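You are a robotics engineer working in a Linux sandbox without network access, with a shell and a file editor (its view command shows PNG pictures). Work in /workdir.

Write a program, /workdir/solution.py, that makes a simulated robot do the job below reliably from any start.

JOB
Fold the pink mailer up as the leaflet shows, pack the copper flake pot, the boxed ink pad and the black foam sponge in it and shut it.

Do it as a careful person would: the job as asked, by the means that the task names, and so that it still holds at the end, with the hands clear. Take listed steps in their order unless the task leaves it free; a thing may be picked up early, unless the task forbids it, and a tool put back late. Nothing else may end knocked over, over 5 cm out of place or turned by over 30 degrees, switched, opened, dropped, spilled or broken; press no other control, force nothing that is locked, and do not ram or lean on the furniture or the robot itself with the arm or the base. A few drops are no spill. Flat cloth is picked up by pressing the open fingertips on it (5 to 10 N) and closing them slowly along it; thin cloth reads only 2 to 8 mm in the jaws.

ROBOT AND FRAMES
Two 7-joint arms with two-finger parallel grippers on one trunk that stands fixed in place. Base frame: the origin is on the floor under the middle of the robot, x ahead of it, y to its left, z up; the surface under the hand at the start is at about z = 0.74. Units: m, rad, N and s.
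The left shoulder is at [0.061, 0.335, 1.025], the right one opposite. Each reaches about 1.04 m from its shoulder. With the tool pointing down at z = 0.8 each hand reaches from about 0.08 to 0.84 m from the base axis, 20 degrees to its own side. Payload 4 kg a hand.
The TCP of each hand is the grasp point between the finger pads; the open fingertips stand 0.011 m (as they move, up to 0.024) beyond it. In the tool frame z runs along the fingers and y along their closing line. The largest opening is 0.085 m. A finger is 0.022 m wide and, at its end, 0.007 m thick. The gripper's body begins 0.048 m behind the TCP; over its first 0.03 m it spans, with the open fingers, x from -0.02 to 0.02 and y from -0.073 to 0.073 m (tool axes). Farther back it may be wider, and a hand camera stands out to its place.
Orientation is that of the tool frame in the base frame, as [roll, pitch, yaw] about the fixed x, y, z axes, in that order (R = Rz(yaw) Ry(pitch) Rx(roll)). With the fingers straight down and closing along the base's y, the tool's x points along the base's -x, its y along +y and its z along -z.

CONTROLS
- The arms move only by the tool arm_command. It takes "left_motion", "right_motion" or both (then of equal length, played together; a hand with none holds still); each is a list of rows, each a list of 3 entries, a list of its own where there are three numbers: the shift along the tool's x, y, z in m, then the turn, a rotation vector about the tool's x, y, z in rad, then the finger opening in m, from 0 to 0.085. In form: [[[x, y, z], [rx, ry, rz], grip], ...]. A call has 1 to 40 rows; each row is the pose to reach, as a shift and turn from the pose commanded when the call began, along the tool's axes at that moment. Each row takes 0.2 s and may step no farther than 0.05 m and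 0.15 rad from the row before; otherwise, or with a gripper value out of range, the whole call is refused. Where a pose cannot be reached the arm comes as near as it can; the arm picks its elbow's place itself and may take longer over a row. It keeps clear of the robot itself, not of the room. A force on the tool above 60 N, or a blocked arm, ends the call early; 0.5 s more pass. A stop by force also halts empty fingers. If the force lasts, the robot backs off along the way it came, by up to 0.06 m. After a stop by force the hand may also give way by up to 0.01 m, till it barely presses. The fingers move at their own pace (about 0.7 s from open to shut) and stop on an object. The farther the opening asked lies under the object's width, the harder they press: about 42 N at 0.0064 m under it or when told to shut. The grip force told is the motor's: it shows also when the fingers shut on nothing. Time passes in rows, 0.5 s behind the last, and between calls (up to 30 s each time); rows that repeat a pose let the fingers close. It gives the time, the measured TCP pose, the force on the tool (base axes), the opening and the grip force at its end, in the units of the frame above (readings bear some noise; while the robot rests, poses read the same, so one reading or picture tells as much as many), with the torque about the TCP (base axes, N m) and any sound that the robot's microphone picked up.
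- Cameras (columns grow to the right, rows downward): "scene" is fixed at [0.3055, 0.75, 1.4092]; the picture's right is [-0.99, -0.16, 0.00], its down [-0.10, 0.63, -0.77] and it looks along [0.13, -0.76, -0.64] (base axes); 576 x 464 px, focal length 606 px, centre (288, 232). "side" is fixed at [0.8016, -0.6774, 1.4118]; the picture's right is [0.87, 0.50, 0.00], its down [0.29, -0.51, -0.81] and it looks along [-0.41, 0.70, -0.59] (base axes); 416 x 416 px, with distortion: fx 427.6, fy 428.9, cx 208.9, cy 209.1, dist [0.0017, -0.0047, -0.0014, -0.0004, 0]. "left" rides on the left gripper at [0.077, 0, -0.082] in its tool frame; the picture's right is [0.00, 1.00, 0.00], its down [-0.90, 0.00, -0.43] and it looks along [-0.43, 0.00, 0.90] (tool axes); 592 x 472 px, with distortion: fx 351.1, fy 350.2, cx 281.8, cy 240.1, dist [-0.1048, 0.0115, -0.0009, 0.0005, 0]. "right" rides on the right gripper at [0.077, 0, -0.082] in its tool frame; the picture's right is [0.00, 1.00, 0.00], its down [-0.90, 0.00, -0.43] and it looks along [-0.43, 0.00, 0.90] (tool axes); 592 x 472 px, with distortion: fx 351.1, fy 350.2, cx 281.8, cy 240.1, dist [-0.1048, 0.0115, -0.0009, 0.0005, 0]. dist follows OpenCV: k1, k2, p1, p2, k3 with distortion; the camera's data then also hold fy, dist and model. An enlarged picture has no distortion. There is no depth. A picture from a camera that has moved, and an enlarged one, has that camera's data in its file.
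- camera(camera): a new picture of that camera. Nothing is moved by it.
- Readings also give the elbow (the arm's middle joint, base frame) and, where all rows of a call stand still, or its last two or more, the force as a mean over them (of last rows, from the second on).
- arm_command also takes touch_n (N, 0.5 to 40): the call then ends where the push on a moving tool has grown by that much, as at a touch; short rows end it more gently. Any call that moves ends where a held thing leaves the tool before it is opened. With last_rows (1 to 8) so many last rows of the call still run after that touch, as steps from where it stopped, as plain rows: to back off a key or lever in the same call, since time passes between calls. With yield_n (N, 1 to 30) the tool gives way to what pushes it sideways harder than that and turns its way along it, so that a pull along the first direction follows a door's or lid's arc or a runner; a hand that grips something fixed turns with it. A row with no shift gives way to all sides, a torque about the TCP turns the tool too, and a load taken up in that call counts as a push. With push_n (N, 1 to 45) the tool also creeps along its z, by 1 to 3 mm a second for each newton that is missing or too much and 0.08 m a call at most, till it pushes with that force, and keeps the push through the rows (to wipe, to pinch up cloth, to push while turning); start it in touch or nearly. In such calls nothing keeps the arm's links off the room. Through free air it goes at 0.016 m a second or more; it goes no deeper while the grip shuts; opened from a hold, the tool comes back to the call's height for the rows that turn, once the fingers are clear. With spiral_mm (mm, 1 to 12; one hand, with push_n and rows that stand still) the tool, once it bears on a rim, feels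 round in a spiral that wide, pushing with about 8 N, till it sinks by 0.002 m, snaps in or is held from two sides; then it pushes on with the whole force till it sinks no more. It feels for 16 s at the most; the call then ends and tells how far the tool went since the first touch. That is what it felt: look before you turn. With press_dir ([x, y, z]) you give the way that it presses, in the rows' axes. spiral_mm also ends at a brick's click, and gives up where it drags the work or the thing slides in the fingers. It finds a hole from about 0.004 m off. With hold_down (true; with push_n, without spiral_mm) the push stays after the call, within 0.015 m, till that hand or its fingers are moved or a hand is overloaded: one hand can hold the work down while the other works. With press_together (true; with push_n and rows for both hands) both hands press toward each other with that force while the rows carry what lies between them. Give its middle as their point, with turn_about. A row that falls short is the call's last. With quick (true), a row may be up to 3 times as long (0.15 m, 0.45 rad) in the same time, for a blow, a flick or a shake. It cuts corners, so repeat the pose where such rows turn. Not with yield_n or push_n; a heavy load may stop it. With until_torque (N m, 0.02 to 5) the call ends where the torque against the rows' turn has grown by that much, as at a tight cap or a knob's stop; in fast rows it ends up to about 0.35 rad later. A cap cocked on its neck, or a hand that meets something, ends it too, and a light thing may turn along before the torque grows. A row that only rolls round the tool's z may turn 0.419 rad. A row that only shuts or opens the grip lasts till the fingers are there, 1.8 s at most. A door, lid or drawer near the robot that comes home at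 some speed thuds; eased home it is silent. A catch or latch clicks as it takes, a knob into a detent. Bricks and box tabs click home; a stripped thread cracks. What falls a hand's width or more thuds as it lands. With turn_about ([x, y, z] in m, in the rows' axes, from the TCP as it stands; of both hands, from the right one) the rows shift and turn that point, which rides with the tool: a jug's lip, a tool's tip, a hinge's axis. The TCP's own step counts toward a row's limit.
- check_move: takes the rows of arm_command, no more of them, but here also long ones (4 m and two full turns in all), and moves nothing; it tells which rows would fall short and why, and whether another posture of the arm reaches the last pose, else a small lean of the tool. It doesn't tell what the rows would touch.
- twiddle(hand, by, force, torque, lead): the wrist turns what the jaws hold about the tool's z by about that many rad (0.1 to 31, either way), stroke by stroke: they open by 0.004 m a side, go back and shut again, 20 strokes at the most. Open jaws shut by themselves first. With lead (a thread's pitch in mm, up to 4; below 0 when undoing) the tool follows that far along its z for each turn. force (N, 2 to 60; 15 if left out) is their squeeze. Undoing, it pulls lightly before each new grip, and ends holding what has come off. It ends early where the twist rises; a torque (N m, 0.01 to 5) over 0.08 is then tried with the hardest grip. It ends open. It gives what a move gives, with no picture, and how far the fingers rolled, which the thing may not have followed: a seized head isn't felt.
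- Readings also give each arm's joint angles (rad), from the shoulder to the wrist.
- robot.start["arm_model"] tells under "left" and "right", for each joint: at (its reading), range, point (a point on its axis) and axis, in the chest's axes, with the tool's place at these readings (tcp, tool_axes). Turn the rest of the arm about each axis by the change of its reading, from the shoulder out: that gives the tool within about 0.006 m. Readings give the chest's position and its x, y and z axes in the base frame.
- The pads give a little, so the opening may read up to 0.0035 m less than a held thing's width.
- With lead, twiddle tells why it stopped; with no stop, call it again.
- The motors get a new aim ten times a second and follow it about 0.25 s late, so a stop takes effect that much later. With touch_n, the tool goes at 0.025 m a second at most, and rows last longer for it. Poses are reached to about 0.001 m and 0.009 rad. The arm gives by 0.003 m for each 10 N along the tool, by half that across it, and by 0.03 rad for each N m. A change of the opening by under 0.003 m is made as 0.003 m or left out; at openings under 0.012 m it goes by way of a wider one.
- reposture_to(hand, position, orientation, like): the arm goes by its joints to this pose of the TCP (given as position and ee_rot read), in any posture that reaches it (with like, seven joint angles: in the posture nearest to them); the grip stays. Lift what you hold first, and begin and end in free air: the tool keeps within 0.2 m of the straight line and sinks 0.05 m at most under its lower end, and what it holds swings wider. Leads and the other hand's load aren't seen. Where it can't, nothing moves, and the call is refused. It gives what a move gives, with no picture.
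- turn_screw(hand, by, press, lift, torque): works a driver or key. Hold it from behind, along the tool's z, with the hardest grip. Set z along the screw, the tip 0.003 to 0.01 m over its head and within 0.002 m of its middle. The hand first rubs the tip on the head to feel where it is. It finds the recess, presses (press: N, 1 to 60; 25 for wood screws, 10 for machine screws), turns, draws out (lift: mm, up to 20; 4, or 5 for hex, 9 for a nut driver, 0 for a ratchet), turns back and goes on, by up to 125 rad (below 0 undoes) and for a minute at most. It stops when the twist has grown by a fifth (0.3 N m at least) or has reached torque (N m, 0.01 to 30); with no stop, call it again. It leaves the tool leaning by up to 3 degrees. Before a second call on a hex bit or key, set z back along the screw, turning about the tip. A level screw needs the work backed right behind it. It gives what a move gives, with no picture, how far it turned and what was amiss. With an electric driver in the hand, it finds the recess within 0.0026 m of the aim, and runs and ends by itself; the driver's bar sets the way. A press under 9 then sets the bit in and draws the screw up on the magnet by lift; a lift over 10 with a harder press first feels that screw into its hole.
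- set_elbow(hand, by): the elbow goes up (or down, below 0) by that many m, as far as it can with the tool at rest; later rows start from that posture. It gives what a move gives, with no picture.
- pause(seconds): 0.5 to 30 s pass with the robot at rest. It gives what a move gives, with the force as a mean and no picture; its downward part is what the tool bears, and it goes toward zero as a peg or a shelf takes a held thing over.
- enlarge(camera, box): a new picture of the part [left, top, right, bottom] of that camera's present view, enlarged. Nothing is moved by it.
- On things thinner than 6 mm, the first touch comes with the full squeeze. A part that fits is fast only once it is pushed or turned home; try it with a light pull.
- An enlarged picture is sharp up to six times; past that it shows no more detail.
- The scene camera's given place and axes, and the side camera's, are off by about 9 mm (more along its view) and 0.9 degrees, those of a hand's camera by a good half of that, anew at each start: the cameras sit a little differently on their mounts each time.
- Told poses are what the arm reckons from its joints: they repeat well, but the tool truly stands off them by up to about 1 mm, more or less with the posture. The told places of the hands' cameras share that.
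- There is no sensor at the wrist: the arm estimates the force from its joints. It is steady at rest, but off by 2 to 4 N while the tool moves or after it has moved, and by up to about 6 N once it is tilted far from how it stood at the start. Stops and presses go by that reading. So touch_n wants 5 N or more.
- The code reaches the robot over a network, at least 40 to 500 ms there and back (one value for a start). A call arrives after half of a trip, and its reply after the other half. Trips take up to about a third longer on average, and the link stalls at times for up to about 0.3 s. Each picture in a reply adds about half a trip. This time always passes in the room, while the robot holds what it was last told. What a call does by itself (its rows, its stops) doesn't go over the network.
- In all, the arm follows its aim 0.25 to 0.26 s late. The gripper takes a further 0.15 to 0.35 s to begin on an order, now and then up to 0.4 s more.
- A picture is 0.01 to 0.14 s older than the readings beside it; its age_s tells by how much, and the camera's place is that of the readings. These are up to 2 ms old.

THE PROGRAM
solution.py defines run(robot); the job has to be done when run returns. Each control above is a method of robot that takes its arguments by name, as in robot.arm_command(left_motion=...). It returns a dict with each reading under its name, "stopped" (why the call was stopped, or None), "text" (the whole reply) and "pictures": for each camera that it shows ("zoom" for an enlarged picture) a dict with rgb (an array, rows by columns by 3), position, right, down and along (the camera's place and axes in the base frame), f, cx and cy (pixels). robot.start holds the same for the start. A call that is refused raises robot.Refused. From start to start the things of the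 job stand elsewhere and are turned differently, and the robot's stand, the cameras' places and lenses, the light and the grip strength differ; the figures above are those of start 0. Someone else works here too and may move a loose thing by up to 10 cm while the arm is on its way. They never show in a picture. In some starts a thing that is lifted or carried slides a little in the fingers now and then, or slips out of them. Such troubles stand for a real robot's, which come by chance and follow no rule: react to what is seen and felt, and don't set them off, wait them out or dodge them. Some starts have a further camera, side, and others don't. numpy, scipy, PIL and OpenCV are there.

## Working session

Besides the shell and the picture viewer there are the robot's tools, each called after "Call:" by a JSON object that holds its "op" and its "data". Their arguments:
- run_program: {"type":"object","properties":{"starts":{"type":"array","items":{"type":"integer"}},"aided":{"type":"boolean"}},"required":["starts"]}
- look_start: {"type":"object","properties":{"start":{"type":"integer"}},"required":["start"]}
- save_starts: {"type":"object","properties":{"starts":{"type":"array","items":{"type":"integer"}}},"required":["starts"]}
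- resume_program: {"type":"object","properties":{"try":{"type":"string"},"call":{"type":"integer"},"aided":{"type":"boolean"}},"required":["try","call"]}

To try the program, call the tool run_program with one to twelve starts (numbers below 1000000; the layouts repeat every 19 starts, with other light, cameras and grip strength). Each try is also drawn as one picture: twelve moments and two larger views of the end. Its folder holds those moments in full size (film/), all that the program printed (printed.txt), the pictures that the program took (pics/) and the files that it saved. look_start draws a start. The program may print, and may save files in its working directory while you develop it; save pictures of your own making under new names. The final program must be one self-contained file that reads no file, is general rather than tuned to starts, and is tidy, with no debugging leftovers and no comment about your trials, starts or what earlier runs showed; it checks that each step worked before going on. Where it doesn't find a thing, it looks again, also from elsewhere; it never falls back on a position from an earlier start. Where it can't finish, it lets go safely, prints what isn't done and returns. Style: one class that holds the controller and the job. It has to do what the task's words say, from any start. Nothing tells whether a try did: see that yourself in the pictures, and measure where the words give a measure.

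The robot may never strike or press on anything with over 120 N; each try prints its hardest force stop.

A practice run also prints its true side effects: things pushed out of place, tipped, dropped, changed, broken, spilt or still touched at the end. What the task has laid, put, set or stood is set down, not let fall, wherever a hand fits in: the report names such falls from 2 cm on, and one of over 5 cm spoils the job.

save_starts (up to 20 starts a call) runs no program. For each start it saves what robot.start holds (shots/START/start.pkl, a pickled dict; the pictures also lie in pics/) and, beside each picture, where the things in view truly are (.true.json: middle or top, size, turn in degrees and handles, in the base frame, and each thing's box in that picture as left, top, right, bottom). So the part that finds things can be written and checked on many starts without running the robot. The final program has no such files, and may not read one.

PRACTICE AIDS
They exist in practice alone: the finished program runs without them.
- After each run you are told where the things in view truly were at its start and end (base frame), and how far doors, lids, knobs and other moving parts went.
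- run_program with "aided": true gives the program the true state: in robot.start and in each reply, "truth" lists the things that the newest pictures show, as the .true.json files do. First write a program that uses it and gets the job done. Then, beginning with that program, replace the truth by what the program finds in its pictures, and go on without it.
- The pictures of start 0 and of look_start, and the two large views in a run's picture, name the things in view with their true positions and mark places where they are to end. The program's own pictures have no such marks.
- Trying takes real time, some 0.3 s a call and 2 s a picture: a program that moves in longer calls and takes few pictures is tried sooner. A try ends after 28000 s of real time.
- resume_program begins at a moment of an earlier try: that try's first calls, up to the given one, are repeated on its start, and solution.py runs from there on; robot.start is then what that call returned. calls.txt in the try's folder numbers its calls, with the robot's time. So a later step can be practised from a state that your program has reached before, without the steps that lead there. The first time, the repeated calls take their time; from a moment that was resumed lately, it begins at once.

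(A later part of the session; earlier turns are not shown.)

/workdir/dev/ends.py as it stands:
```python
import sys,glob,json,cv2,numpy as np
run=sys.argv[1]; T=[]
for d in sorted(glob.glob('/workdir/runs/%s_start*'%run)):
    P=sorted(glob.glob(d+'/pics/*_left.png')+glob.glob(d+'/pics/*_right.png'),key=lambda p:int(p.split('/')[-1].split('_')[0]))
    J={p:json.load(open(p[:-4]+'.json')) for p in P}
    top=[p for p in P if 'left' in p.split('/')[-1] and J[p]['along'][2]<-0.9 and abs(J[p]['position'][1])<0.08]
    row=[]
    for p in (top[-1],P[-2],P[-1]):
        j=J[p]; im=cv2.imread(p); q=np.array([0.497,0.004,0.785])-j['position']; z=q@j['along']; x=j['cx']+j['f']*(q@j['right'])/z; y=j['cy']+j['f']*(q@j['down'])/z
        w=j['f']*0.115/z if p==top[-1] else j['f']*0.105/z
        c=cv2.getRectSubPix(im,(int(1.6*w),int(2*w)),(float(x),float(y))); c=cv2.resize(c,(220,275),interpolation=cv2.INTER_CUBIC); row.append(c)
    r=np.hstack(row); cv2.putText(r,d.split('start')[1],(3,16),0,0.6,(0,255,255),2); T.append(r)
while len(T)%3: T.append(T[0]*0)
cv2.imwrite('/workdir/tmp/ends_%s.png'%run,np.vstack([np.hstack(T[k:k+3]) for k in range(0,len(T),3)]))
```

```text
truly, at the start (base frame, m): pink mailer middle [0.541, 0.041, 0.741], turned -110.0 degrees; copper flake pot middle [0.52, 0.337, 0.756], turned 46.0 degrees; pink mailer inside top [0.545, 0.04, 0.743], turned -110.0 degrees; boxed ink pad middle [0.439, -0.24, 0.751], turned -169.0 degrees; black foam sponge middle [0.608, -0.259, 0.749]; pink mailer right inner wall middle [0.475, -0.141, 0.741], turned to 0.0 degrees (shut 90.0, open 0.0); pink mailer left front ear middle [0.499, 0.179, 0.741], turned to -0.0 degrees (shut 90.0, open 0.0); pink mailer right wall top middle [0.487, -0.109, 0.741],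 turned to 0.0 degrees (shut 90.0, open 0.0); pink mailer right outer wall middle [0.499, -0.076, 0.741], turned to -0.0 degrees (shut 90.0, open 0.0); pink mailer right back ear middle [0.584, -0.096, 0.741], turned to 0.0 degrees (shut 90.0, open 0.0); pink mailer left wall top middle [0.596, 0.192, 0.741], turned to 0.0 degrees (shut 90.0, open 0.0); pink mailer left inner wall middle [0.608, 0.224, 0.741], turned to 0.0 degrees (shut 90.0, open 0.0); pink mailer left outer wall middle [0.584, 0.159, 0.741], turned to -0.0 degrees (shut 90.0, open 0.0); pink mailer front wall middle [0.459, 0.071, 0.741], turned to 0.0 degrees (shut 90.0, open 0.0); pink mailer right front ear middle [0.421, -0.037, 0.741], turned to -0.0 degrees (shut 90.0, open 0.0); pink mailer right lid wing middle [0.67, -0.117, 0.741], turned to 0.0 degrees (shut 90.0, open 0.0)
truly, at the end (base frame, m): pink mailer middle [0.496, 0.004, 0.741], turned -89.0 degrees; copper flake pot middle [0.519, 0.027, 0.759], turned 2.0 degrees; pink mailer inside top [0.5, 0.004, 0.743], turned -89.0 degrees; boxed ink pad middle [0.468, 0.013, 0.754], turned -89.0 degrees; black foam sponge middle [0.519, -0.029, 0.752]; pink mailer left wall top middle [0.495, 0.094, 0.804], turned to 91.9 degrees (shut 90.0, open 0.0); pink mailer right wall top middle [0.497, -0.086, 0.805], turned to 81.3 degrees (shut 90.0, open 0.0); pink mailer left front ear middle [0.464, 0.094, 0.772], turned to 89.5 degrees (shut 90.0, open 0.0); pink mailer left outer wall middle [0.495, 0.097, 0.773], turned to 89.6 degrees (shut 90.0, open 0.0); pink mailer right front ear middle [0.465, -0.086, 0.772], turned to 89.5 degrees (shut 90.0, open 0.0); pink mailer right outer wall middle [0.497, -0.09, 0.773], turned to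 89.6 degrees (shut 90.0, open 0.0); pink mailer left inner wall middle [0.495, 0.09, 0.773], turned to 87.4 degrees (shut 90.0, open 0.0); pink mailer left lid wing middle [0.496, 0.084, 0.78], turned to 95.8 degrees (shut 90.0, open 0.0); pink mailer right inner wall middle [0.497, -0.082, 0.775], turned to 98.0 degrees (shut 90.0, open 0.0); pink mailer right lid wing middle [0.497, -0.076, 0.78], turned to 95.8 degrees (shut 90.0, open 0.0); pink mailer left back ear middle [0.526, 0.094, 0.771], turned to 89.5 degrees (shut 90.0, open 0.0)
truly, parts that move: pink mailer right inner wall turns from 90 (shut) to 0 (open) degrees: 0 at the start, 0 to 122.2 on the way, 98 at the end; pink mailer left front ear turns from 90 (shut) to 0 (open) degrees: -0 at the start, -33.9 to 172 on the way, 89.5 at the end; pink mailer right wall top turns from 90 (shut) to 0 (open) degrees: 0 at the start, 0 to 82.5 on the way, 81.3 at the end; pink mailer right outer wall turns from 90 (shut) to 0 (open) degrees: -0 at the start, -0 to 93.8 on the way, 89.6 at the end; pink mailer right back ear turns from 90 (shut) to 0 (open) degrees: 0 at the start, -0.3 to 172 on the way, 89.5 at the end; pink mailer left wall top turns from 90 (shut) to 0 (open) degrees: 0 at the start, 0 to 98.7 on the way, 91.9 at the end; pink mailer left inner wall turns from 90 (shut) to 0 (open) degrees: 0 at the start, 0 to 107.2 on the way, 87.4 at the end; pink mailer left outer wall turns from 90 (shut) to 0 (open) degrees: -0 at the start, -0 to 90.4 on the way, 89.6 at the end
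The mailer is folded, packed and shut.

start 300017: the program ran to its end; ended at 843 s after 416 calls; force stops 0; side effects: none; picture: runs/077_start300017/film.png
truly, at the start (base frame, m): pink mailer middle [0.531, -0.001, 0.741], turned 111.0 degrees; copper flake pot middle [0.393, 0.274, 0.756], turned -165.0 degrees; pink mailer inside top [0.528, -0.002, 0.743], turned 111.0 degrees; boxed ink pad middle [0.404, -0.306, 0.751], turned -76.0 degrees; black foam sponge middle [0.489, -0.265, 0.749]; pink mailer right inner wall middle [0.463, 0.181, 0.741], turned to 0.0 degrees (shut 90.0, open 0.0); pink mailer right wall top middle [0.475, 0.149, 0.741], turned to 0.0 degrees (shut 90.0, open 0.0); pink mailer right outer wall middle [0.487, 0.116, 0.741], turned to -0.0 degrees (shut 90.0, open 0.0); pink mailer right front ear middle [0.572, 0.137, 0.741], turned to -0.0 degrees (shut 90.0, open 0.0); pink mailer left inner wall middle [0.6, -0.182, 0.741], turned to 0.0 degrees (shut 90.0, open 0.0); pink mailer right back ear middle [0.41, 0.076, 0.741], turned to 0.0 degrees (shut 90.0, open 0.0); pink mailer front wall middle [0.613, 0.03, 0.741], turned to 0.0 degrees (shut 90.0, open 0.0); pink mailer left wall top middle [0.588, -0.15, 0.741], turned to 0.0 degrees (shut 90.0, open 0.0); pink mailer left back ear middle [0.491, -0.139, 0.741], turned to 0.0 degrees (shut 90.0, open 0.0); pink mailer left outer wall middle [0.575, -0.118, 0.741], turned to -0.0 degrees (shut 90.0, open 0.0); pink mailer back wall middle [0.449, -0.032, 0.741], turned to -0.0 degrees (shut 90.0, open 0.0)
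truly, at the end (base frame, m): pink mailer middle [0.503, 0.004, 0.741], turned -89.0 degrees; copper flake pot middle [0.526, 0.028, 0.759], turned 90.0 degrees; pink mailer inside top [0.507, 0.004, 0.743], turned -89.0 degrees; boxed ink pad middle [0.475, 0.016, 0.754], turned 0.0 degrees; black foam sponge middle [0.527, -0.028, 0.752]; pink mailer left wall top middle [0.502, 0.095, 0.804], turned to 90.7 degrees (shut 90.0, open 0.0); pink mailer right wall top middle [0.504, -0.086, 0.804], turned to 93.6 degrees (shut 90.0, open 0.0); pink mailer left front ear middle [0.47, 0.094, 0.772], turned to 89.5 degrees (shut 90.0, open 0.0); pink mailer left outer wall middle [0.502, 0.098, 0.773], turned to 89.6 degrees (shut 90.0, open 0.0); pink mailer left inner wall middle [0.502, 0.091, 0.773], turned to 88.6 degrees (shut 90.0, open 0.0); pink mailer left lid wing middle [0.503, 0.084, 0.781], turned to 96.0 degrees (shut 90.0, open 0.0); pink mailer right outer wall middle [0.504, -0.089, 0.773], turned to 89.6 degrees (shut 90.0, open 0.0); pink mailer left back ear middle [0.533, 0.095, 0.772], turned to 89.5 degrees (shut 90.0, open 0.0); pink mailer right lid wing middle [0.505, -0.076, 0.781], turned to 94.7 degrees (shut 90.0, open 0.0); pink mailer right inner wall middle [0.504, -0.082, 0.773], turned to 85.8 degrees (shut 90.0, open 0.0); pink mailer right back ear middle [0.535, -0.085, 0.772], turned to 89.5 degrees (shut 90.0, open 0.0)
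truly, parts that move: pink mailer right inner wall turns from 90 (shut) to 0 (open) degrees: 0 at the start, 0 to 123.1 on the way, 85.8 at the end; pink mailer right wall top turns from 90 (shut) to 0 (open) degrees: 0 at the start, 0 to 94.8 on the way, 93.6 at the end; pink mailer right outer wall turns from 90 (shut) to 0 (open) degrees: -0 at the start, -0 to 94.3 on the way, 89.6 at the end; pink mailer right front ear turns from 90 (shut) to 0 (open) degrees: -0 at the start, -33.7 to 172 on the way, 89.5 at the end; pink mailer left inner wall turns from 90 (shut) to 0 (open) degrees: 0 at the start, 0 to 107.7 on the way, 88.6 at the end; pink mailer right back ear turns from 90 (shut) to 0 (open) degrees: 0 at the start, -0.4 to 172 on the way, 89.5 at the end; pink mailer front wall turns from 90 (shut) to 0 (open) degrees: 0 at the start, 0 to 150.1 on the way, 89.5 at the end; pink mailer left wall top turns from 90 (shut) to 0 (open) degrees: 0 at the start, 0 to 98.2 on the way, 90.7 at the end
The mailer is folded, packed and shut.

start 654321: the program ran to its end; ended at 899 s after 431 calls; force stops 0; side effects: none; picture: runs/077_start654321/film.png
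truly, at the start (base frame, m): pink mailer middle [0.542, 0.072, 0.741], turned -30.0 degrees; copper flake pot middle [0.409, 0.39, 0.756], turned -69.0 degrees; pink mailer inside top [0.544, 0.075, 0.743], turned -30.0 degrees; boxed ink pad middle [0.438, -0.222, 0.751], turned -151.0 degrees; black foam sponge middle [0.565, -0.289, 0.749]; pink mailer left back ear middle [0.486, 0.204, 0.741], turned to 0.0 degrees (shut 90.0, open 0.0); pink mailer left lid wing middle [0.538, 0.276, 0.741], turned to 0.0 degrees (shut 90.0, open 0.0); pink mailer left outer wall middle [0.433, 0.134, 0.741], turned to -0.0 degrees (shut 90.0, open 0.0); pink mailer left wall top middle [0.403, 0.152, 0.741], turned to 0.0 degrees (shut 90.0, open 0.0); pink mailer back wall middle [0.586, 0.148, 0.741], turned to -0.0 degrees (shut 90.0, open 0.0); pink mailer left inner wall middle [0.374, 0.169, 0.741], turned to 0.0 degrees (shut 90.0, open 0.0); pink mailer lid middle [0.629, 0.223, 0.741], turned to -0.0 degrees (shut 90.0, open 0.0); pink mailer tuck flap middle [0.671, 0.294, 0.741], turned to -0.0 degrees (shut 90.0, open 0.0); pink mailer left front ear middle [0.399, 0.054, 0.741], turned to -0.0 degrees (shut 90.0, open 0.0); pink mailer right front ear middle [0.598, -0.061, 0.741], turned to -0.0 degrees (shut 90.0, open 0.0); pink mailer front wall middle [0.498, -0.004, 0.741], turned to 0.0 degrees (shut 90.0, open 0.0)
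truly, at the end (base frame, m): pink mailer middle [0.504, 0.003, 0.741], turned -85.0 degrees; pink mailer inside top [0.508, 0.003, 0.743], turned -85.0 degrees; boxed ink pad middle [0.475, 0.013, 0.754], turned -87.0 degrees; black foam sponge middle [0.533, -0.026, 0.752]; pink mailer left wall top middle [0.497, 0.093, 0.804], turned to 91.2 degrees (shut 90.0, open 0.0); pink mailer right wall top middle [0.511, -0.087, 0.804], turned to 93.4 degrees (shut 90.0, open 0.0); pink mailer left front ear middle [0.465, 0.09, 0.772], turned to 89.5 degrees (shut 90.0, open 0.0); pink mailer left outer wall middle [0.496, 0.096, 0.773], turned to 89.6 degrees (shut 90.0, open 0.0); pink mailer right front ear middle [0.479, -0.09, 0.772], turned to 89.5 degrees (shut 90.0, open 0.0); pink mailer left inner wall middle [0.497, 0.089, 0.773], turned to 88.1 degrees (shut 90.0, open 0.0); pink mailer left lid wing middle [0.498, 0.082, 0.78], turned to 95.7 degrees (shut 90.0, open 0.0); pink mailer right outer wall middle [0.512, -0.091, 0.773], turned to 89.6 degrees (shut 90.0, open 0.0); pink mailer left back ear middle [0.527, 0.095, 0.771], turned to 89.5 degrees (shut 90.0, open 0.0); pink mailer right inner wall middle [0.511, -0.083, 0.773], turned to 86.0 degrees (shut 90.0, open 0.0); pink mailer right lid wing middle [0.511, -0.077, 0.78], turned to 95.1 degrees (shut 90.0, open 0.0); pink mailer right back ear middle [0.542, -0.085, 0.771], turned to 89.5 degrees (shut 90.0, open 0.0)
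truly, parts that move: pink mailer left back ear turns from 90 (shut) to 0 (open) degrees: 0 at the start, -1.3 to 172 on the way, 89.5 at the end; pink mailer left lid wing turns from 90 (shut) to 0 (open) degrees: 0 at the start, -2 to 172 on the way, 95.7 at the end; pink mailer left outer wall turns from 90 (shut) to 0 (open) degrees: -0 at the start, -0 to 90.4 on the way, 89.6 at the end; pink mailer left wall top turns from 90 (shut) to 0 (open) degrees: 0 at the start, 0 to 98.4 on the way, 91.2 at the end; pink mailer back wall turns from 90 (shut) to 0 (open) degrees: -0 at the start, -0 to 136.8 on the way, 91.1 at the end; pink mailer left inner wall turns from 90 (shut) to 0 (open) degrees: 0 at the start, 0 to 107.8 on the way, 88.1 at the end; pink mailer lid turns from 90 (shut) to 0 (open) degrees: -0 at the start, -3.7 to 90 on the way, 90 at the end; pink mailer tuck flap turns from 90 (shut) to 0 (open) degrees: -0 at the start, -0 to 111.9 on the way, 89.6 at the end
The mailer is folded, packed and shut.

start 999001: the program ran to its end; ended at 902 s after 428 calls; force stops 0; side effects: none; picture: runs/077_start999001/film.png
truly, at the start (base frame, m): pink mailer middle [0.384, -0.021, 0.741], turned -110.0 degrees; copper flake pot middle [0.349, 0.314, 0.756], turned 162.0 degrees; pink mailer inside top [0.388, -0.022, 0.743], turned -110.0 degrees; boxed ink pad middle [0.294, -0.332, 0.751], turned 137.0 degrees; black foam sponge middle [0.456, -0.274, 0.749]; pink mailer left wall top middle [0.439, 0.13, 0.741], turned to 0.0 degrees (shut 90.0, open 0.0); pink mailer left inner wall middle [0.451, 0.162, 0.741], turned to 0.0 degrees (shut 90.0, open 0.0); pink mailer left outer wall middle [0.427, 0.097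, 0.741], turned to -0.0 degrees (shut 90.0, open 0.0); pink mailer left front ear middle [0.342, 0.117, 0.741], turned to -0.0 degrees (shut 90.0, open 0.0); pink mailer left back ear middle [0.505, 0.058, 0.741], turned to 0.0 degrees (shut 90.0, open 0.0); pink mailer front wall middle [0.302, 0.01, 0.741], turned to 0.0 degrees (shut 90.0, open 0.0); pink mailer left lid wing middle [0.584, 0.018, 0.741], turned to 0.0 degrees (shut 90.0, open 0.0); pink mailer back wall middle [0.467, -0.051, 0.741], turned to -0.0 degrees (shut 90.0, open 0.0); pink mailer right lid wing middle [0.512, -0.179, 0.741], turned to 0.0 degrees (shut 90.0, open 0.0); pink mailer right inner wall middle [0.317, -0.203, 0.741], turned to 0.0 degrees (shut 90.0, open 0.0); pink mailer right back ear middle [0.426, -0.158, 0.741], turned to 0.0 degrees (shut 90.0, open 0.0)
truly, at the end (base frame, m): pink mailer middle [0.484, 0.011, 0.741], turned -83.0 degrees; copper flake pot middle [0.509, 0.039, 0.759], turned 11.0 degrees; pink mailer inside top [0.488, 0.012, 0.743], turned -83.0 degrees; boxed ink pad middle [0.458, 0.02, 0.754], turned -172.0 degrees; pink mailer left wall top middle [0.473, 0.101, 0.804], turned to 92.4 degrees (shut 90.0, open 0.0); pink mailer left outer wall middle [0.473, 0.104, 0.773], turned to 89.6 degrees (shut 90.0, open 0.0); pink mailer right wall top middle [0.495, -0.078, 0.805], turned to 90.3 degrees (shut 90.0, open 0.0); pink mailer left front ear middle [0.442, 0.097, 0.772], turned to 89.5 degrees (shut 90.0, open 0.0); pink mailer left lid wing middle [0.474, 0.091, 0.781], turned to 95.0 degrees (shut 90.0, open 0.0); pink mailer left inner wall middle [0.474, 0.097, 0.773], turned to 87.0 degrees (shut 90.0, open 0.0); pink mailer left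 back ear middle [0.504, 0.104, 0.771], turned to 89.5 degrees (shut 90.0, open 0.0); pink mailer right front ear middle [0.463, -0.082, 0.772], turned to 89.5 degrees (shut 90.0, open 0.0); pink mailer right outer wall middle [0.495, -0.082, 0.773], turned to 89.6 degrees (shut 90.0, open 0.0); pink mailer right lid wing middle [0.493, -0.068, 0.781], turned to 95.8 degrees (shut 90.0, open 0.0); pink mailer right inner wall middle [0.494, -0.074, 0.773], turned to 89.1 degrees (shut 90.0, open 0.0); pink mailer right back ear middle [0.525, -0.074, 0.771], turned to 89.5 degrees (shut 90.0, open 0.0)
truly, parts that move: pink mailer left wall top turns from 90 (shut) to 0 (open) degrees: 0 at the start, 0 to 98.2 on the way, 92.4 at the end; pink mailer left inner wall turns from 90 (shut) to 0 (open) degrees: 0 at the start, 0 to 107.4 on the way, 87 at the end; pink mailer left outer wall turns from 90 (shut) to 0 (open) degrees: -0 at the start, -0 to 90.4 on the way, 89.6 at the end; pink mailer left front ear turns from 90 (shut) to 0 (open) degrees: -0 at the start, -38.8 to 172 on the way, 89.5 at the end; pink mailer left back ear turns from 90 (shut) to 0 (open) degrees: 0 at the start, -1.4 to 172 on the way, 89.5 at the end; pink mailer front wall turns from 90 (shut) to 0 (open) degrees: 0 at the start, 0 to 151.5 on the way, 89.3 at the end; pink mailer left lid wing turns from 90 (shut) to 0 (open) degrees: 0 at the start, -0.1 to 172 on the way, 95 at the end; pink mailer back wall turns from 90 (shut) to 0 (open) degrees: -0 at the start, -0.1 to 136.3 on the way, 91 at the end
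While trying to raise the front wall: out of reach, approached as far as the arm can: row 1 (row 1: joint 6, 7 at its end (1 is at the shoulder); short by 0.025 m and 0.035 rad)
The mailer is folded, packed and shut.
```

```bash
cd /workdir && ls dev && wc -l dev/head.py dev/vis.py dev/body.py dev/st.py && cat dev/final.py dev/mk.py && sed -n 1,420p solution.py
```

```text
bak072
bak074
body.py
body_051.py
body_055.py
body_065.py
body_069.py
body_071.py
core_old.py
dbg.py
e1.py
e2.py
e3.py
e4.py
e5.py
e6.py
e7.py
ends.py
final.py
final_073.py
final_076.py
geo.py
head.py
lg.sh
lib.py
mk.py
mk.sh
mk2.sh
mock.py
st.py
st_046.py
st_051.py
st_055.py
st_061.py
st_065.py
st_069.py
st_071.py
vis.py
x1.py
x10.py
x11.py
x12.py
x13.py
x2.py
x3.py
x4.py
x5.py
x6.py
x7.py
x8.py
x9.py
   93 dev/head.py
  209 dev/vis.py
  355 dev/body.py
  550 dev/st.py
 1207 total
import py_compile,re
R=lambda n:open('/workdir/dev/%s.py'%n).read().strip('\n')
doc='''"""Fold the pink mailer, pack the pot, the sponge and the ink pad in it, and shut it.

The hands' cameras fit a model of the blank to its pink outline, which gives its
place and the angle of every crease. One hand holds the card while the other
folds it, far enough past square that it springs back to square. Every step is
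measured afterwards and done again if it fell short.
"""
'''
t=doc+R('head')+'\n\n\n'+R('vis')+'\n\n\n'+R('body')+'\n\n'+R('st')+'\n\n\ndef run(robot):\n    Job(robot).run()\n'
t=''.join(l for l in t.splitlines(True) if not l.rstrip().endswith('#D'))
assert 'note(' not in t and 'truth' not in t
open('/workdir/solution.py','w').write(t); py_compile.compile('/workdir/solution.py',doraise=True); print(len(t.splitlines()),'lines; longest',max(map(len,t.splitlines())))
"""mk.py [last=N] [from=RUN:STEP] [watch=a,b] [peek=a,b] [x=file]"""
import sys,pickle,py_compile,numpy as np
np.set_printoptions(legacy='1.25')
o=dict(a.split('=') for a in sys.argv[1:]); R=lambda n:open('/workdir/dev/%s.py'%n).read()
st=None; first=0
if 'from' in o:
    r,first,*k=o['from'].split(':'); first=int(first); st=pickle.load(open('/workdir/runs/%s/states.pkl'%r,'rb'))[int(k[0]) if k else first]; print('resume',r,'call',st['n'])
cfg='STATE=%r\nFIRST=%d;LAST=%s;WATCH=%r;PEEK=%r\n'%(st,first,o.get('last',99),o.get('watch','').split(','),o.get('peek','').split(','))
open('/workdir/solution.py','w').write(R('head')+R('vis')+R('body')+R('st')+R('dbg')+cfg+(R(o['x']) if 'x' in o else '')); py_compile.compile('/workdir/solution.py',doraise=True)
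"""Fold the pink mailer, pack the pot, the sponge and the ink pad in it, and shut it.

The hands' cameras fit a model of the blank to its pink outline, which gives its
place and the angle of every crease. One hand holds the card while the other
folds it, far enough past square that it springs back to square. Every step is
measured afterwards and done again if it fell short.
"""
import re
from contextlib import suppress
from functools import partial
from itertools import product

import cv2
import numpy as np
from scipy.optimize import least_squares
from scipy.spatial.transform import Rotation

A = np.array
DOWN = np.diag([-1.0, 1.0, -1.0])
LEFT, RIGHT = 1, -1
HAND = {LEFT: "left", RIGHT: "right"}
OPEN = 0.085
CARD = 0.003
TABLE = 0.74
BENCH = A([0.49, 0.0, TABLE])  # where both arms reach every fold
POT, INK_PAD, SPONGE = "copper flake pot", "boxed ink pad", "black foam sponge"
# kind -> its place in the mailer, its length and width, the lean that keeps the hand off the open lid
GOODS = {POT: ((0.027, 0.024), 0.037, 0.037, 15),
         SPONGE: ((0.024, -0.031), 0.05, 0.024, 15),
         INK_PAD: ((-0.024, 0.012), 0.035, 0.035, 0)}
FLOOR = (110, 170)  # the mailer's floor, in millimetres


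def rot(axis, degrees):
    return Rotation.from_euler(axis, degrees, degrees=True).as_matrix()


def blank_panels():
    """The mailer's panels: name -> (parent, hinge point, hinge axis, outline).

    Coordinates are those of the flat blank: u runs from the middle of the base
    toward the lid, v to the left. A positive turn about the axis folds inward.
    """
    def oblong(u0, u1, v0, v1):
        return [(u0, v0), (u1, v0), (u1, v1), (u0, v1)]

    tuck = [(229.5, 77.5), (270, 77.5), (282, 71), (286.5, 59)]
    panels = {
        "base": (None, (0, 0), (0, 1), oblong(-56.5, 56.5, -93.5, 93.5)),
        "front": ("base", (-56.5, 0), (0, 1), oblong(-120, -56.5, -90, 90)),
        "back": ("base", (56.5, 0), (0, -1), oblong(56.5, 120, -90, 90)),
        "lid": ("back", (120, 0), (0, -1), oblong(120, 229.5, -82, 82)),
        "tuck": ("lid", (229.5, 0), (0, -1), tuck + [(u, -v) for u, v in tuck[::-1]]),
    }
    ear = [(117.5, 90), (115.5, 119), (102, 142.5), (63, 142.5), (60, 139), (60, 90)]
    wing = [(123, 82), (126, 94), (132, 105), (141, 117), (152, 127), (168, 136.5),
            (204, 136.5), (223, 82)]
    for s in HAND:
        for name, parent, hinge, outline in (
                ("front ear", "front", 90, [(-u, v) for u, v in ear]),
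                ("back ear", "back", 90, ear),
                ("outer", "base", 93.5, oblong(-58, 58, 93.5, 156.5)),
                ("top", ("outer", s), 156.5, oblong(-54, 54, 156.5, 163.5)),
                ("inner", ("top", s), 163.5, [(-54, 163.5), (54, 163.5), (51.5, 224), (-51.5, 224)]),
                ("wing", "lid", 82, wing)):
            panels[name, s] = (parent, (0, s * hinge), (s, 0), [(u, s * v) for u, v in outline])
    return {name: (parent, A([*point, 1.5]) / 1000, A([*axis, 0.0]), A(outline) / 1000)
            for name, (parent, point, axis, outline) in panels.items()}


PANELS = blank_panels()


def panel_frame(name, folds):
    """Turn and shift that carry a panel from the flat blank to its folded place."""
    parent, point, axis, _ = PANELS[name]
    if parent is None:
        return np.eye(3), np.zeros(3)
    turn, shift = panel_frame(parent, folds)
    own = cv2.Rodrigues(axis * np.radians(folds.get(name, 0.0)))[0]
    return turn @ own, shift + turn @ (point - own @ point)


def tool(s, yaw, out=0.0, back=0.0):
    """Fingers down, spun by yaw, the hand leaning to side s and toward the lid."""
    return rot("x", -s * out) @ rot("y", back) @ rot("z", s * yaw) @ DOWN


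def finger_length(grip):
    """How far the fingertips stand beyond the TCP."""
    return float(np.interp(grip, [0, 0.02, 0.04, 0.055, 0.07, 0.085],
                           [0.024, 0.024, 0.0224, 0.0199, 0.016, 0.0108]))


def finger_reach(turn, grip, way):
    """How far the fingertips' foremost corner stands out from their middle along way."""
    x, y, z = turn.T @ way
    return 0.011 * abs(x) + max((grip / 2 + 0.004) * abs(y), (grip / 2 + 0.0067) * abs(y) - 0.001 * z)


SLABS = {name: A([[u, v, z] for z in (0, CARD) for u, v in panel[3]]) for name, panel in PANELS.items()}
SLAB_STARTS = np.cumsum([0] + [len(slab) for slab in SLABS.values()])


def mailer_corners(x, y, heading, folds):
    """The corners of all panels in the base frame, panel after panel."""
    frames = {name: panel_frame(name, folds) for name in SLABS}
    corners = np.vstack([slab @ frames[name][0].T + frames[name][1] for name, slab in SLABS.items()])
    return corners @ rot("z", heading).T + [x, y, TABLE]


def read_picture(picture):
    """A hand camera's picture, undistorted, as brightness and pinkness measured against the table's."""
    lens = A([[picture["f"], 0, picture["cx"]], [0, picture.get("fy", picture["f"]), picture["cy"]], [0, 0, 1]])
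    rgb = cv2.undistort(picture["rgb"].astype(np.float32), lens, A(picture.get("dist", np.zeros(5)), float))
    red, green, blue = np.log(cv2.GaussianBlur(rgb, (0, 0), 0.8) + 8).transpose(2, 0, 1)
    row, column = np.indices(red.shape)
    clear = (row - lens[1, 2]) / lens[1, 1] - 0.1 < 0.7 * np.maximum(np.abs(column - lens[0, 2]) / lens[0, 0] - 0.16, 0)
    light = (red + green + blue) / 3
    table = clear & (np.abs(red - green) < 0.2) & (light >= np.percentile(light[clear], 90) - 0.6)
    if not table.any():
        table = clear
    redness, yellowness, light = (layer - np.median(layer[table]) for layer in (red - green, green - blue, light))
    pink = np.minimum(redness, redness - yellowness)
    votes = (np.where(pink > 0.17, 1, -1) * (clear & (light > -1.2))).astype(np.float32)[::2, ::2].copy()
    return {"pink": pink, "votes": votes, "tint": np.hypot(redness, yellowness), "light": light,
            "clear": clear.astype(np.float32), "lens": lens, "place": A(picture["position"], float),
            "axes": np.c_[picture["right"], picture["down"], picture["along"]]}


def remounted(view, mount):
    """The view with its camera shifted and turned on its mount."""
    return dict(view, place=view["place"] + view["axes"] @ mount[:3], axes=view["axes"] @ cv2.Rodrigues(mount[3:])[0])


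def project(view, points):
    rays = (points - view["place"]) @ view["axes"]
    return rays[..., :2] / np.maximum(rays[..., 2:], 1e-3) * np.diag(view["lens"])[:2] + view["lens"][:2, 2]


def sample(view, layer, pixels):
    return cv2.remap(view[layer], pixels.astype(np.float32), None, cv2.INTER_LINEAR)


def plan(view, layer, corner, shape, cell, height=0.0):
    """A layer of the view laid out on a level plane; rows run along x from corner, columns along y."""
    grid = np.moveaxis(np.indices(shape), 0, -1) * cell + corner
    return sample(view, layer, project(view, np.dstack([grid, np.full(shape, TABLE + height)])))


def outline_points(pixels):
    """Points on the outline of the projected mailer: the two corners each lies between, how far along, its normal."""
    hulls = [first + cv2.convexHull(pixels[first:end].astype(np.float32), returnPoints=False).ravel()
             for first, end in zip(SLAB_STARTS, SLAB_STARTS[1:])]
    start, end = np.concatenate(hulls), np.concatenate([np.roll(hull, -1) for hull in hulls])
    span = pixels[end] - pixels[start]
    length = np.linalg.norm(span, axis=1) + 1e-9
    normal = span[:, ::-1] * [1, -1] / length[:, None]
    counts = np.minimum(length / 6, 60).astype(int)
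    edge = np.repeat(np.arange(len(start)), counts)
    share = np.concatenate([(np.arange(count) + 0.5) / max(count, 1) for count in counts])
    points = pixels[start[edge]] + share[:, None] * span[edge]
    free = np.ones(len(edge), bool)
    for gap in (0.3, 5):
        outside = (points + gap * normal[edge]) @ normal.T - (pixels[start] * normal).sum(1)
        free &= np.maximum.reduceat(outside, np.cumsum([0] + [len(hull) for hull in hulls[:-1]]), axis=1).min(1) > 0
    return start[edge[free]], end[edge[free]], share[free, None], normal[edge[free]]


def match_outline(view, corners, reach):
    """Pair the mailer's expected outline with the nearest pink edges, up to reach pixels away.

    Gives a function that tells how far a changed view and corners miss those edges,
    and how many points should have been seen.
    """
    start, end, share, normal = outline_points(project(view, corners))
    points = project(view, corners[start] + share * (corners[end] - corners[start]))
    offsets = np.arange(-reach - 3, reach + 4)
    rays = points[:, None] + offsets[:, None] * normal[:, None]
    pink, light, clear = (sample(view, layer, rays) for layer in ("pink", "light", "clear"))
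    pink, usable = np.clip(pink, 0, 0.45), (clear > 0.99) & (light > -1.0)
    inner, outer = (pink[:, :-6] + pink[:, 1:-5] + pink[:, 2:-4]) / 3, (pink[:, 4:-2] + pink[:, 5:-1] + pink[:, 6:]) / 3
    step, usable = inner - outer, usable[:, 6:] & (clear[:, :-6] > 0.99)
    merit = np.where(usable & (step > 0.14) & (outer < 0.16), step - 0.1 * np.abs(offsets[3:-3]) / reach, -1)
    row, best = np.arange(len(points)), merit[:, 1:-1].argmax(1) + 1
    before, peak, after = (step[row, best + k] for k in (-1, 0, 1))
    shift = best - reach + np.clip((after - before) / (2 * np.maximum(2 * peak - before - after, 1e-3)), -1, 1)
    found = merit[row, best] > 0

    def misses(view, moved):
        pixels = project(view, moved[start] + share * (moved[end] - moved[start]))
        return (((pixels - points) * normal).sum(1) - shift)[found]

    return misses, np.count_nonzero(usable[:, reach] | found)


def fit_outline(scene, values, spreads, reaches):
    """Adjust values until the outlines that scene(values) gives, as views and corners, lie on the pink edges.

    Gives the values and the share of the outline that was met.
    """
    guess = A(values, float)
    offsets = np.zeros(len(guess))
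    for reach in reaches:
        matches = [match_outline(view, corners, reach) for view, corners in scene(guess + offsets * spreads)]
        scale = max(0.7, reach / 5)

        def errors(offsets):
            seen = scene(guess + offsets * spreads)
            miss = np.concatenate([match[0](view, corners) for match, (view, corners) in zip(matches, seen)])
            return np.r_[0.4 * np.sign(miss) * np.sqrt(np.log1p((miss / scale) ** 2)), offsets]

        offsets = least_squares(errors, offsets, max_nfev=4).x
    values = guess + offsets * spreads
    met = sum(np.count_nonzero(np.abs(match[0](*seen)) < 2.5) for match, seen in zip(matches, scene(values)))
    return values, met / max(sum(match[1] for match in matches), 60)


def search_mailer(views, near, folds, headings):
    """The place and heading in which the mailer, so folded, covers most pink and least else."""
    cell, half, corner, shape = 0.006, 70, A([0.1, -0.5]), (130, 167)
    maps = [(np.where(plan(view, "pink", *frame) > 0.17, 1, -1) * plan(view, "clear", *frame)).astype(np.float32)
            for view in views for frame in [(corner - half * cell, np.add(shape, 2 * half), cell)]]
    best = (-np.inf,)
    for heading in headings:
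        corners, scores = mailer_corners(*near, heading, folds), 0
        for view, seen in zip(views, maps):
            rays = corners - view["place"]
            shadow = view["place"][:2] + rays[:, :2] * (TABLE - view["place"][2]) / np.minimum(rays[:, 2:], -0.05)
            cells = np.round((shadow - near) / cell + half).astype(np.int32)[:, ::-1]
            template = np.zeros((2 * half + 1,) * 2, np.float32)
            for first, end in zip(SLAB_STARTS, SLAB_STARTS[1:]):
                cv2.fillConvexPoly(template, cv2.convexHull(cells[first:end].copy()), 1.0)
            scores = scores + cv2.matchTemplate(seen, template, cv2.TM_CCORR)
        best = max(best, (scores.max(), *(corner + cell * A(np.unravel_index(scores.argmax(), shape))), heading))
    return best[1:]


def coverage(views, place, folds):
    """How much more pink than else the mailer, so placed and folded, covers in the views, in square centimetres."""
    corners, total = mailer_corners(*place, folds), 0.0
    for view in views:
        pixels, mask = np.round(project(view, corners) * 8).astype(np.int32), np.zeros_like(view["votes"])
        for first, end in zip(SLAB_STARTS, SLAB_STARTS[1:]):
            cv2.fillConvexPoly(mask, cv2.convexHull(pixels[first:end]), 1.0, shift=4)
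        centimetres = 200 * np.linalg.norm(view["place"] - corners[0]) / view["lens"][0, 0]
        total += np.vdot(mask, view["votes"]) * centimetres ** 2
    return total


def better_folds(views, place, folds):
    """The folds with every crease changed that, at quite another angle, covers clearly more of the pink."""
    flaps = ("lid", "tuck", ("wing", LEFT), ("wing", RIGHT))
    choices = [{name: angle} for name in flaps for angle in range(0, 101, 10)]
    sides = [(90, 89, 91)] + [(outer, *curl) for outer in range(0, 76, 15) for curl in ((0, 0), (40, 70))]
    choices += [{("outer", s): outer, ("top", s): top, ("inner", s): inner}
                for s in HAND for outer, top, inner in sides]
    for _ in range(3):
        changes = [(coverage(views, place, {**folds, **change}), change) for change in choices]
        covered, change = max(changes, key=lambda pair: pair[0])
        if covered < coverage(views, place, folds) + 10:
            break
        folds = {**folds, **change}
    return folds


def find_things(view):
    """The small things that stand free in a view: kind, middle, direction of the longer side, size."""
    cell = 0.002 * (view["place"][2] - TABLE)
    corner, shape = view["place"][:2] - 450 * cell, (900, 900)
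    light, pink, tint, clear = (plan(view, layer, corner, shape, cell, 0.015)
                                for layer in ("light", "pink", "tint", "clear"))
    card = cv2.morphologyEx((pink > 0.14).astype(np.uint8), cv2.MORPH_OPEN, np.ones((15, 15)))
    card = cv2.dilate(card, np.ones((9, 9))) > 0
    ground = card | ((tint < 0.2) & (light > -0.8))
    shade = np.clip(np.exp(cv2.GaussianBlur(light, (0, 0), 0.8)) * 150, 0, 255).astype(np.uint8)
    marks = (cv2.Canny(shade, 22, 45, L2gradient=True) > 0) | (light < -1.1)
    marks &= ~card & (cv2.erode(clear, np.ones((9, 9))) > 0.99)
    marks = cv2.morphologyEx(marks.astype(np.uint8), cv2.MORPH_CLOSE, np.ones((7, 7)))
    things = []
    for contour in cv2.findContours(marks, cv2.RETR_LIST, cv2.CHAIN_APPROX_SIMPLE)[0]:
        hull = cv2.convexHull(contour)
        middle, size, angle = cv2.minAreaRect((hull[:, 0, ::-1] * cell).astype(np.float32))
        width, length = sorted(size)
        if cv2.contourArea(contour, True) > 0 or width < 0.015 or not 0.028 < length < 0.072:
            continue
        body = cv2.fillConvexPoly(np.zeros_like(marks), hull, 1)
        around = cv2.dilate(body, np.ones((21, 21))) > body
        inside = body > 0
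        if clear[around].min() < 0.99 or ground[around].mean() < 0.7 or card[inside].mean() > 0.4:
            continue
        dark = np.mean(light[inside] < -0.9)
        if dark < 0.15 and width < 0.021:
            continue
        kind = INK_PAD if dark < 0.15 else SPONGE if length > 1.45 * width else POT
        things.append({"kind": kind, "middle": corner + middle, "angle": angle + 90 * (size[1] > size[0]),
                       "width": width, "length": length})
    return things


def free_table(views, place):
    """Whether some view shows bare table all round a place."""
    for view in views:
        light, tint, clear = (plan(view, layer, place - 0.06, (30, 30), 0.004) for layer in ("light", "tint", "clear"))
        if clear.min() > 0.99 and tint.max() < 0.18 and light.min() > -0.7 and np.ptp(light) < 0.35:
            return True
    return False


class Job:
    def __init__(self, robot):
        self.robot = robot
        self.reply = robot.start
        self.aim = {s: (*self.measured(s), float(np.clip(self.opening(s), 0, OPEN))) for s in HAND}
        self.mounts = {s: np.zeros(6) for s in HAND}
        self.origin, self.heading = BENCH, 0.0
        self.folds = {name: 0.0 for name in PANELS if name != "base"}
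        self.overview = []
        self.goods = {}  # those on the table, as last seen
        self.clutter = []  # where other small things stand
        self.picked = None  # the hand that carries one, and the pose it was taken in
        self.packed = set()
        self.floor = np.zeros(FLOOR, np.float32)  # where the mailer's floor is taken
        self.clicks = 0
        self.troubles = (RuntimeError, robot.Refused)

    # ---- arms

    def measured(self, s):
        angles = self.reply[HAND[s] + "_ee_rot"]
        return A(self.reply[HAND[s] + "_position"]), Rotation.from_euler("xyz", angles).as_matrix()

    def opening(self, s):
        return self.reply[HAND[s] + "_opening"]

    def force(self, s):
        return A(self.reply[HAND[s] + "_wrist_force"])

    @staticmethod
    def swing_and_spin(s, turn):
        """Split an orientation into its lean and a spin within the wrist's range."""
        axis = np.cross([0, 0, -1.0], turn[:, 2])
        size = np.linalg.norm(axis)
        swing = axis * (np.arctan2(size, -turn[2, 2]) / size if size > 1e-9 else 0)
        flat = cv2.Rodrigues(swing)[0].T @ turn @ DOWN
        spin = np.degrees(np.arctan2(flat[1, 0], flat[0, 0]))
        return swing, s * ((s * spin + 45) % 360 - 45)

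    def rows(self, s, stops, step, pace):
        """Poses from the present aim through the stops, at most step and pace apart."""
        poses, last = [], self.aim[s]
        for stop in stops:
            (swing0, spin0), (swing1, spin1) = (self.swing_and_spin(s, p[1]) for p in (last, stop))
            angle = np.linalg.norm(swing1 - swing0) + np.radians(abs(spin1 - spin0))
            count = int(max(np.linalg.norm(stop[0] - last[0]) / step, angle / pace)) + 1
            for k in np.arange(1, count + 1) / count:
                turn = cv2.Rodrigues(swing0 + k * (swing1 - swing0))[0] @ rot("z", spin0 + k * (spin1 - spin0)) @ DOWN
                poses.append((last[0] + k * (stop[0] - last[0]), turn, stop[2]))
            last = stop
        return poses

    def motions(self, paths):
        """Each hand's poses as the rows of a command."""
        def row(aim, place, turn, grip):
            shift, twist = aim[1].T @ (place - aim[0]), Rotation.from_matrix(aim[1].T @ turn).as_rotvec()
            return [shift.tolist(), twist.tolist(), float(grip)]

        return {HAND[s] + "_motion": [row(self.aim[s], *pose) for pose in path] for s, path in paths.items()}

    def reaches(self, stops):
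        """Whether the hands could go through their stops, one hand after the other."""
        paths = {s: self.rows(s, own, 0.25, 0.7) for s, own in stops.items()}
        length, waited = sum(map(len, paths.values())), 0
        for s, path in paths.items():
            paths[s] = ([self.aim[s]] * waited + path + path[-1:] * length)[:length]
            waited += len(path)
        try:
            return "short" not in self.robot.check_move(**self.motions(paths))["text"]
        except self.robot.Refused:
            return False

    def move(self, stops, step=0.04, pace=0.12, carrying=False, **options):
        """Lead each hand through its stops. Tells whether it got there without the touch asked for.

        Card that slides off the fingers reads as a lost load, which ends a move only when carrying.
        """
        hitches = 0
        while stops:
            paths = {s: self.rows(s, own, step, pace) for s, own in stops.items()}
            length, before = min(40, max(map(len, paths.values()))), dict(self.aim)
            parts = {s: (path + path[-1:] * length)[:length] for s, path in paths.items()}
            self.reply = self.robot.arm_command(**self.motions(parts), **options)
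            self.aim.update({s: part[-1] for s, part in parts.items()})
            text = self.reply["text"]
            self.clicks += sum(line.count("click") for line in text.splitlines() if line.startswith("heard"))
            hitch = re.search(r"(?:stopped in|out of reach.*?) row (\d+).*", text)
            if not hitch and not self.reply["stopped"]:
                stops = {s: path[length:] for s, path in paths.items() if path[length:]}
                continue
            row, reason = (int(hitch[1]), hitch[0]) if hitch else (length, str(self.reply["stopped"]))
            for s in HAND if self.reply["stopped"] else paths:
                grip = paths[s][min(row, len(paths[s])) - 1][2] if s in paths else before[s][2]
                self.aim[s] = (*self.measured(s), grip)
            slid, short = "held thing" in reason, re.search(r"short by ([\d.]+) m", reason)
            hitches += 1
            if "touch_n" in options and not slid and not short:
                return False
            if slid and carrying:
                self.picked = None
            if hitches > 8 or not (slid and not carrying or short and float(short[1]) < 0.02):
                raise RuntimeError(reason)
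            stops = {s: paths[s][min(row, len(paths[s])) - slid:] if s in paths else [before[s]] * slid for s in HAND}
            stops = {s: own for s, own in stops.items() if own}
        return True

    def go(self, s, *stops, **options):
        return self.move({s: stops}, **options)

    def grip(self, s, grip):
        self.go(s, *[(*self.aim[s][:2], grip)] * 4)
```

```bash
cd /workdir && python3 dev/ends.py 077 2>&1 | tail -3; ls runs/077_start227 runs/077_start227/pics | head -80; head -c 3000 runs/077_start227/calls.txt
```

```text
    for p in (top[-1],P[-2],P[-1]):
              ~~~^^^^
IndexError: list index out of range
runs/077_start227:
calls.txt
film
film.png
pics
printed.txt
solution.py

runs/077_start227/pics:
000_left.json
000_left.png
000_right.json
000_right.png
000_scene.json
000_scene.png
000_side.json
000_side.png
005_left.json
005_left.png
006_right.json
006_right.png
009_left.json
009_left.png
010_right.json
010_right.png
014_left.json
014_left.png
016_left.json
016_left.png
019_left.json
019_left.png
023_right.json
023_right.png
025_right.json
025_right.png
028_right.json
028_right.png
035_left.json
035_left.png
036_right.json
036_right.png
038_left.json
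038_left.png
039_right.json
039_right.png
043_left.json
043_left.png
046_left.json
046_left.png
048_left.json
048_left.png
052_right.json
052_right.png
055_right.json
055_right.png
057_right.json
057_right.png
064_left.json
064_left.png
065_right.json
065_right.png
067_left.json
067_left.png
068_right.json
068_right.png
072_left.json
072_left.png
075_left.json
075_left.png
077_left.json
077_left.png
081_right.json
081_right.png
084_right.json
084_right.png
086_right.json
086_right.png
1 3.8 s reposture_to
2 7.0 s reposture_to
3 10.9 s arm_command
4 11.0 s camera
5 11.2 s camera
6 12.8 s arm_command
7 12.9 s camera
8 13.1 s camera
9 17.4 s arm_command
10 21.4 s arm_command
11 21.6 s camera
12 25.2 s arm_command
13 25.4 s camera
14 29.0 s arm_command
15 29.1 s camera
16 33.2 s arm_command
17 37.2 s arm_command
18 37.4 s camera
19 41.0 s arm_command
20 41.1 s camera
21 44.8 s arm_command
22 44.9 s camera
23 49.1 s arm_command
24 50.7 s reposture_to
25 52.2 s reposture_to
26 55.8 s arm_command
27 55.9 s camera
28 56.1 s camera
29 57.6 s arm_command
30 57.7 s camera
31 57.9 s camera
32 62.3 s arm_command
33 66.3 s arm_command
34 66.4 s camera
35 70.0 s arm_command
36 70.2 s camera
37 73.8 s arm_command
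38 74.0 s camera
39 78.0 s arm_command
40 82.1 s arm_command
41 82.2 s camera
42 85.8 s arm_command
43 86.0 s camera
44 89.6 s arm_command
45 89.7 s camera
46 93.8 s arm_command
47 95.4 s reposture_to
48 96.8 s reposture_to
49 100.7 s arm_command
50 100.8 s camera
51 100.9 s camera
52 102.4 s arm_command
53 102.5 s camera
54 102.7 s camera
55 106.7 s arm_command
56 110.7 s arm_command
57 110.8 s camera
58 114.5 s arm_command
59 114.6 s camera
60 118.2 s arm_command
61 118.3 s camera
62 122.4 s arm_command
63 126.4 s arm_command
64 126.5 s camera
65 130.2 s arm_command
66 130.4 s camera
67 134.1 s arm_command
68 134.2 s camera
69 138.3 s arm_command
70 139.6 s arm_command
71 140.6 s arm_command
72 141.9 s reposture_to
73 143.4 s reposture_to
```

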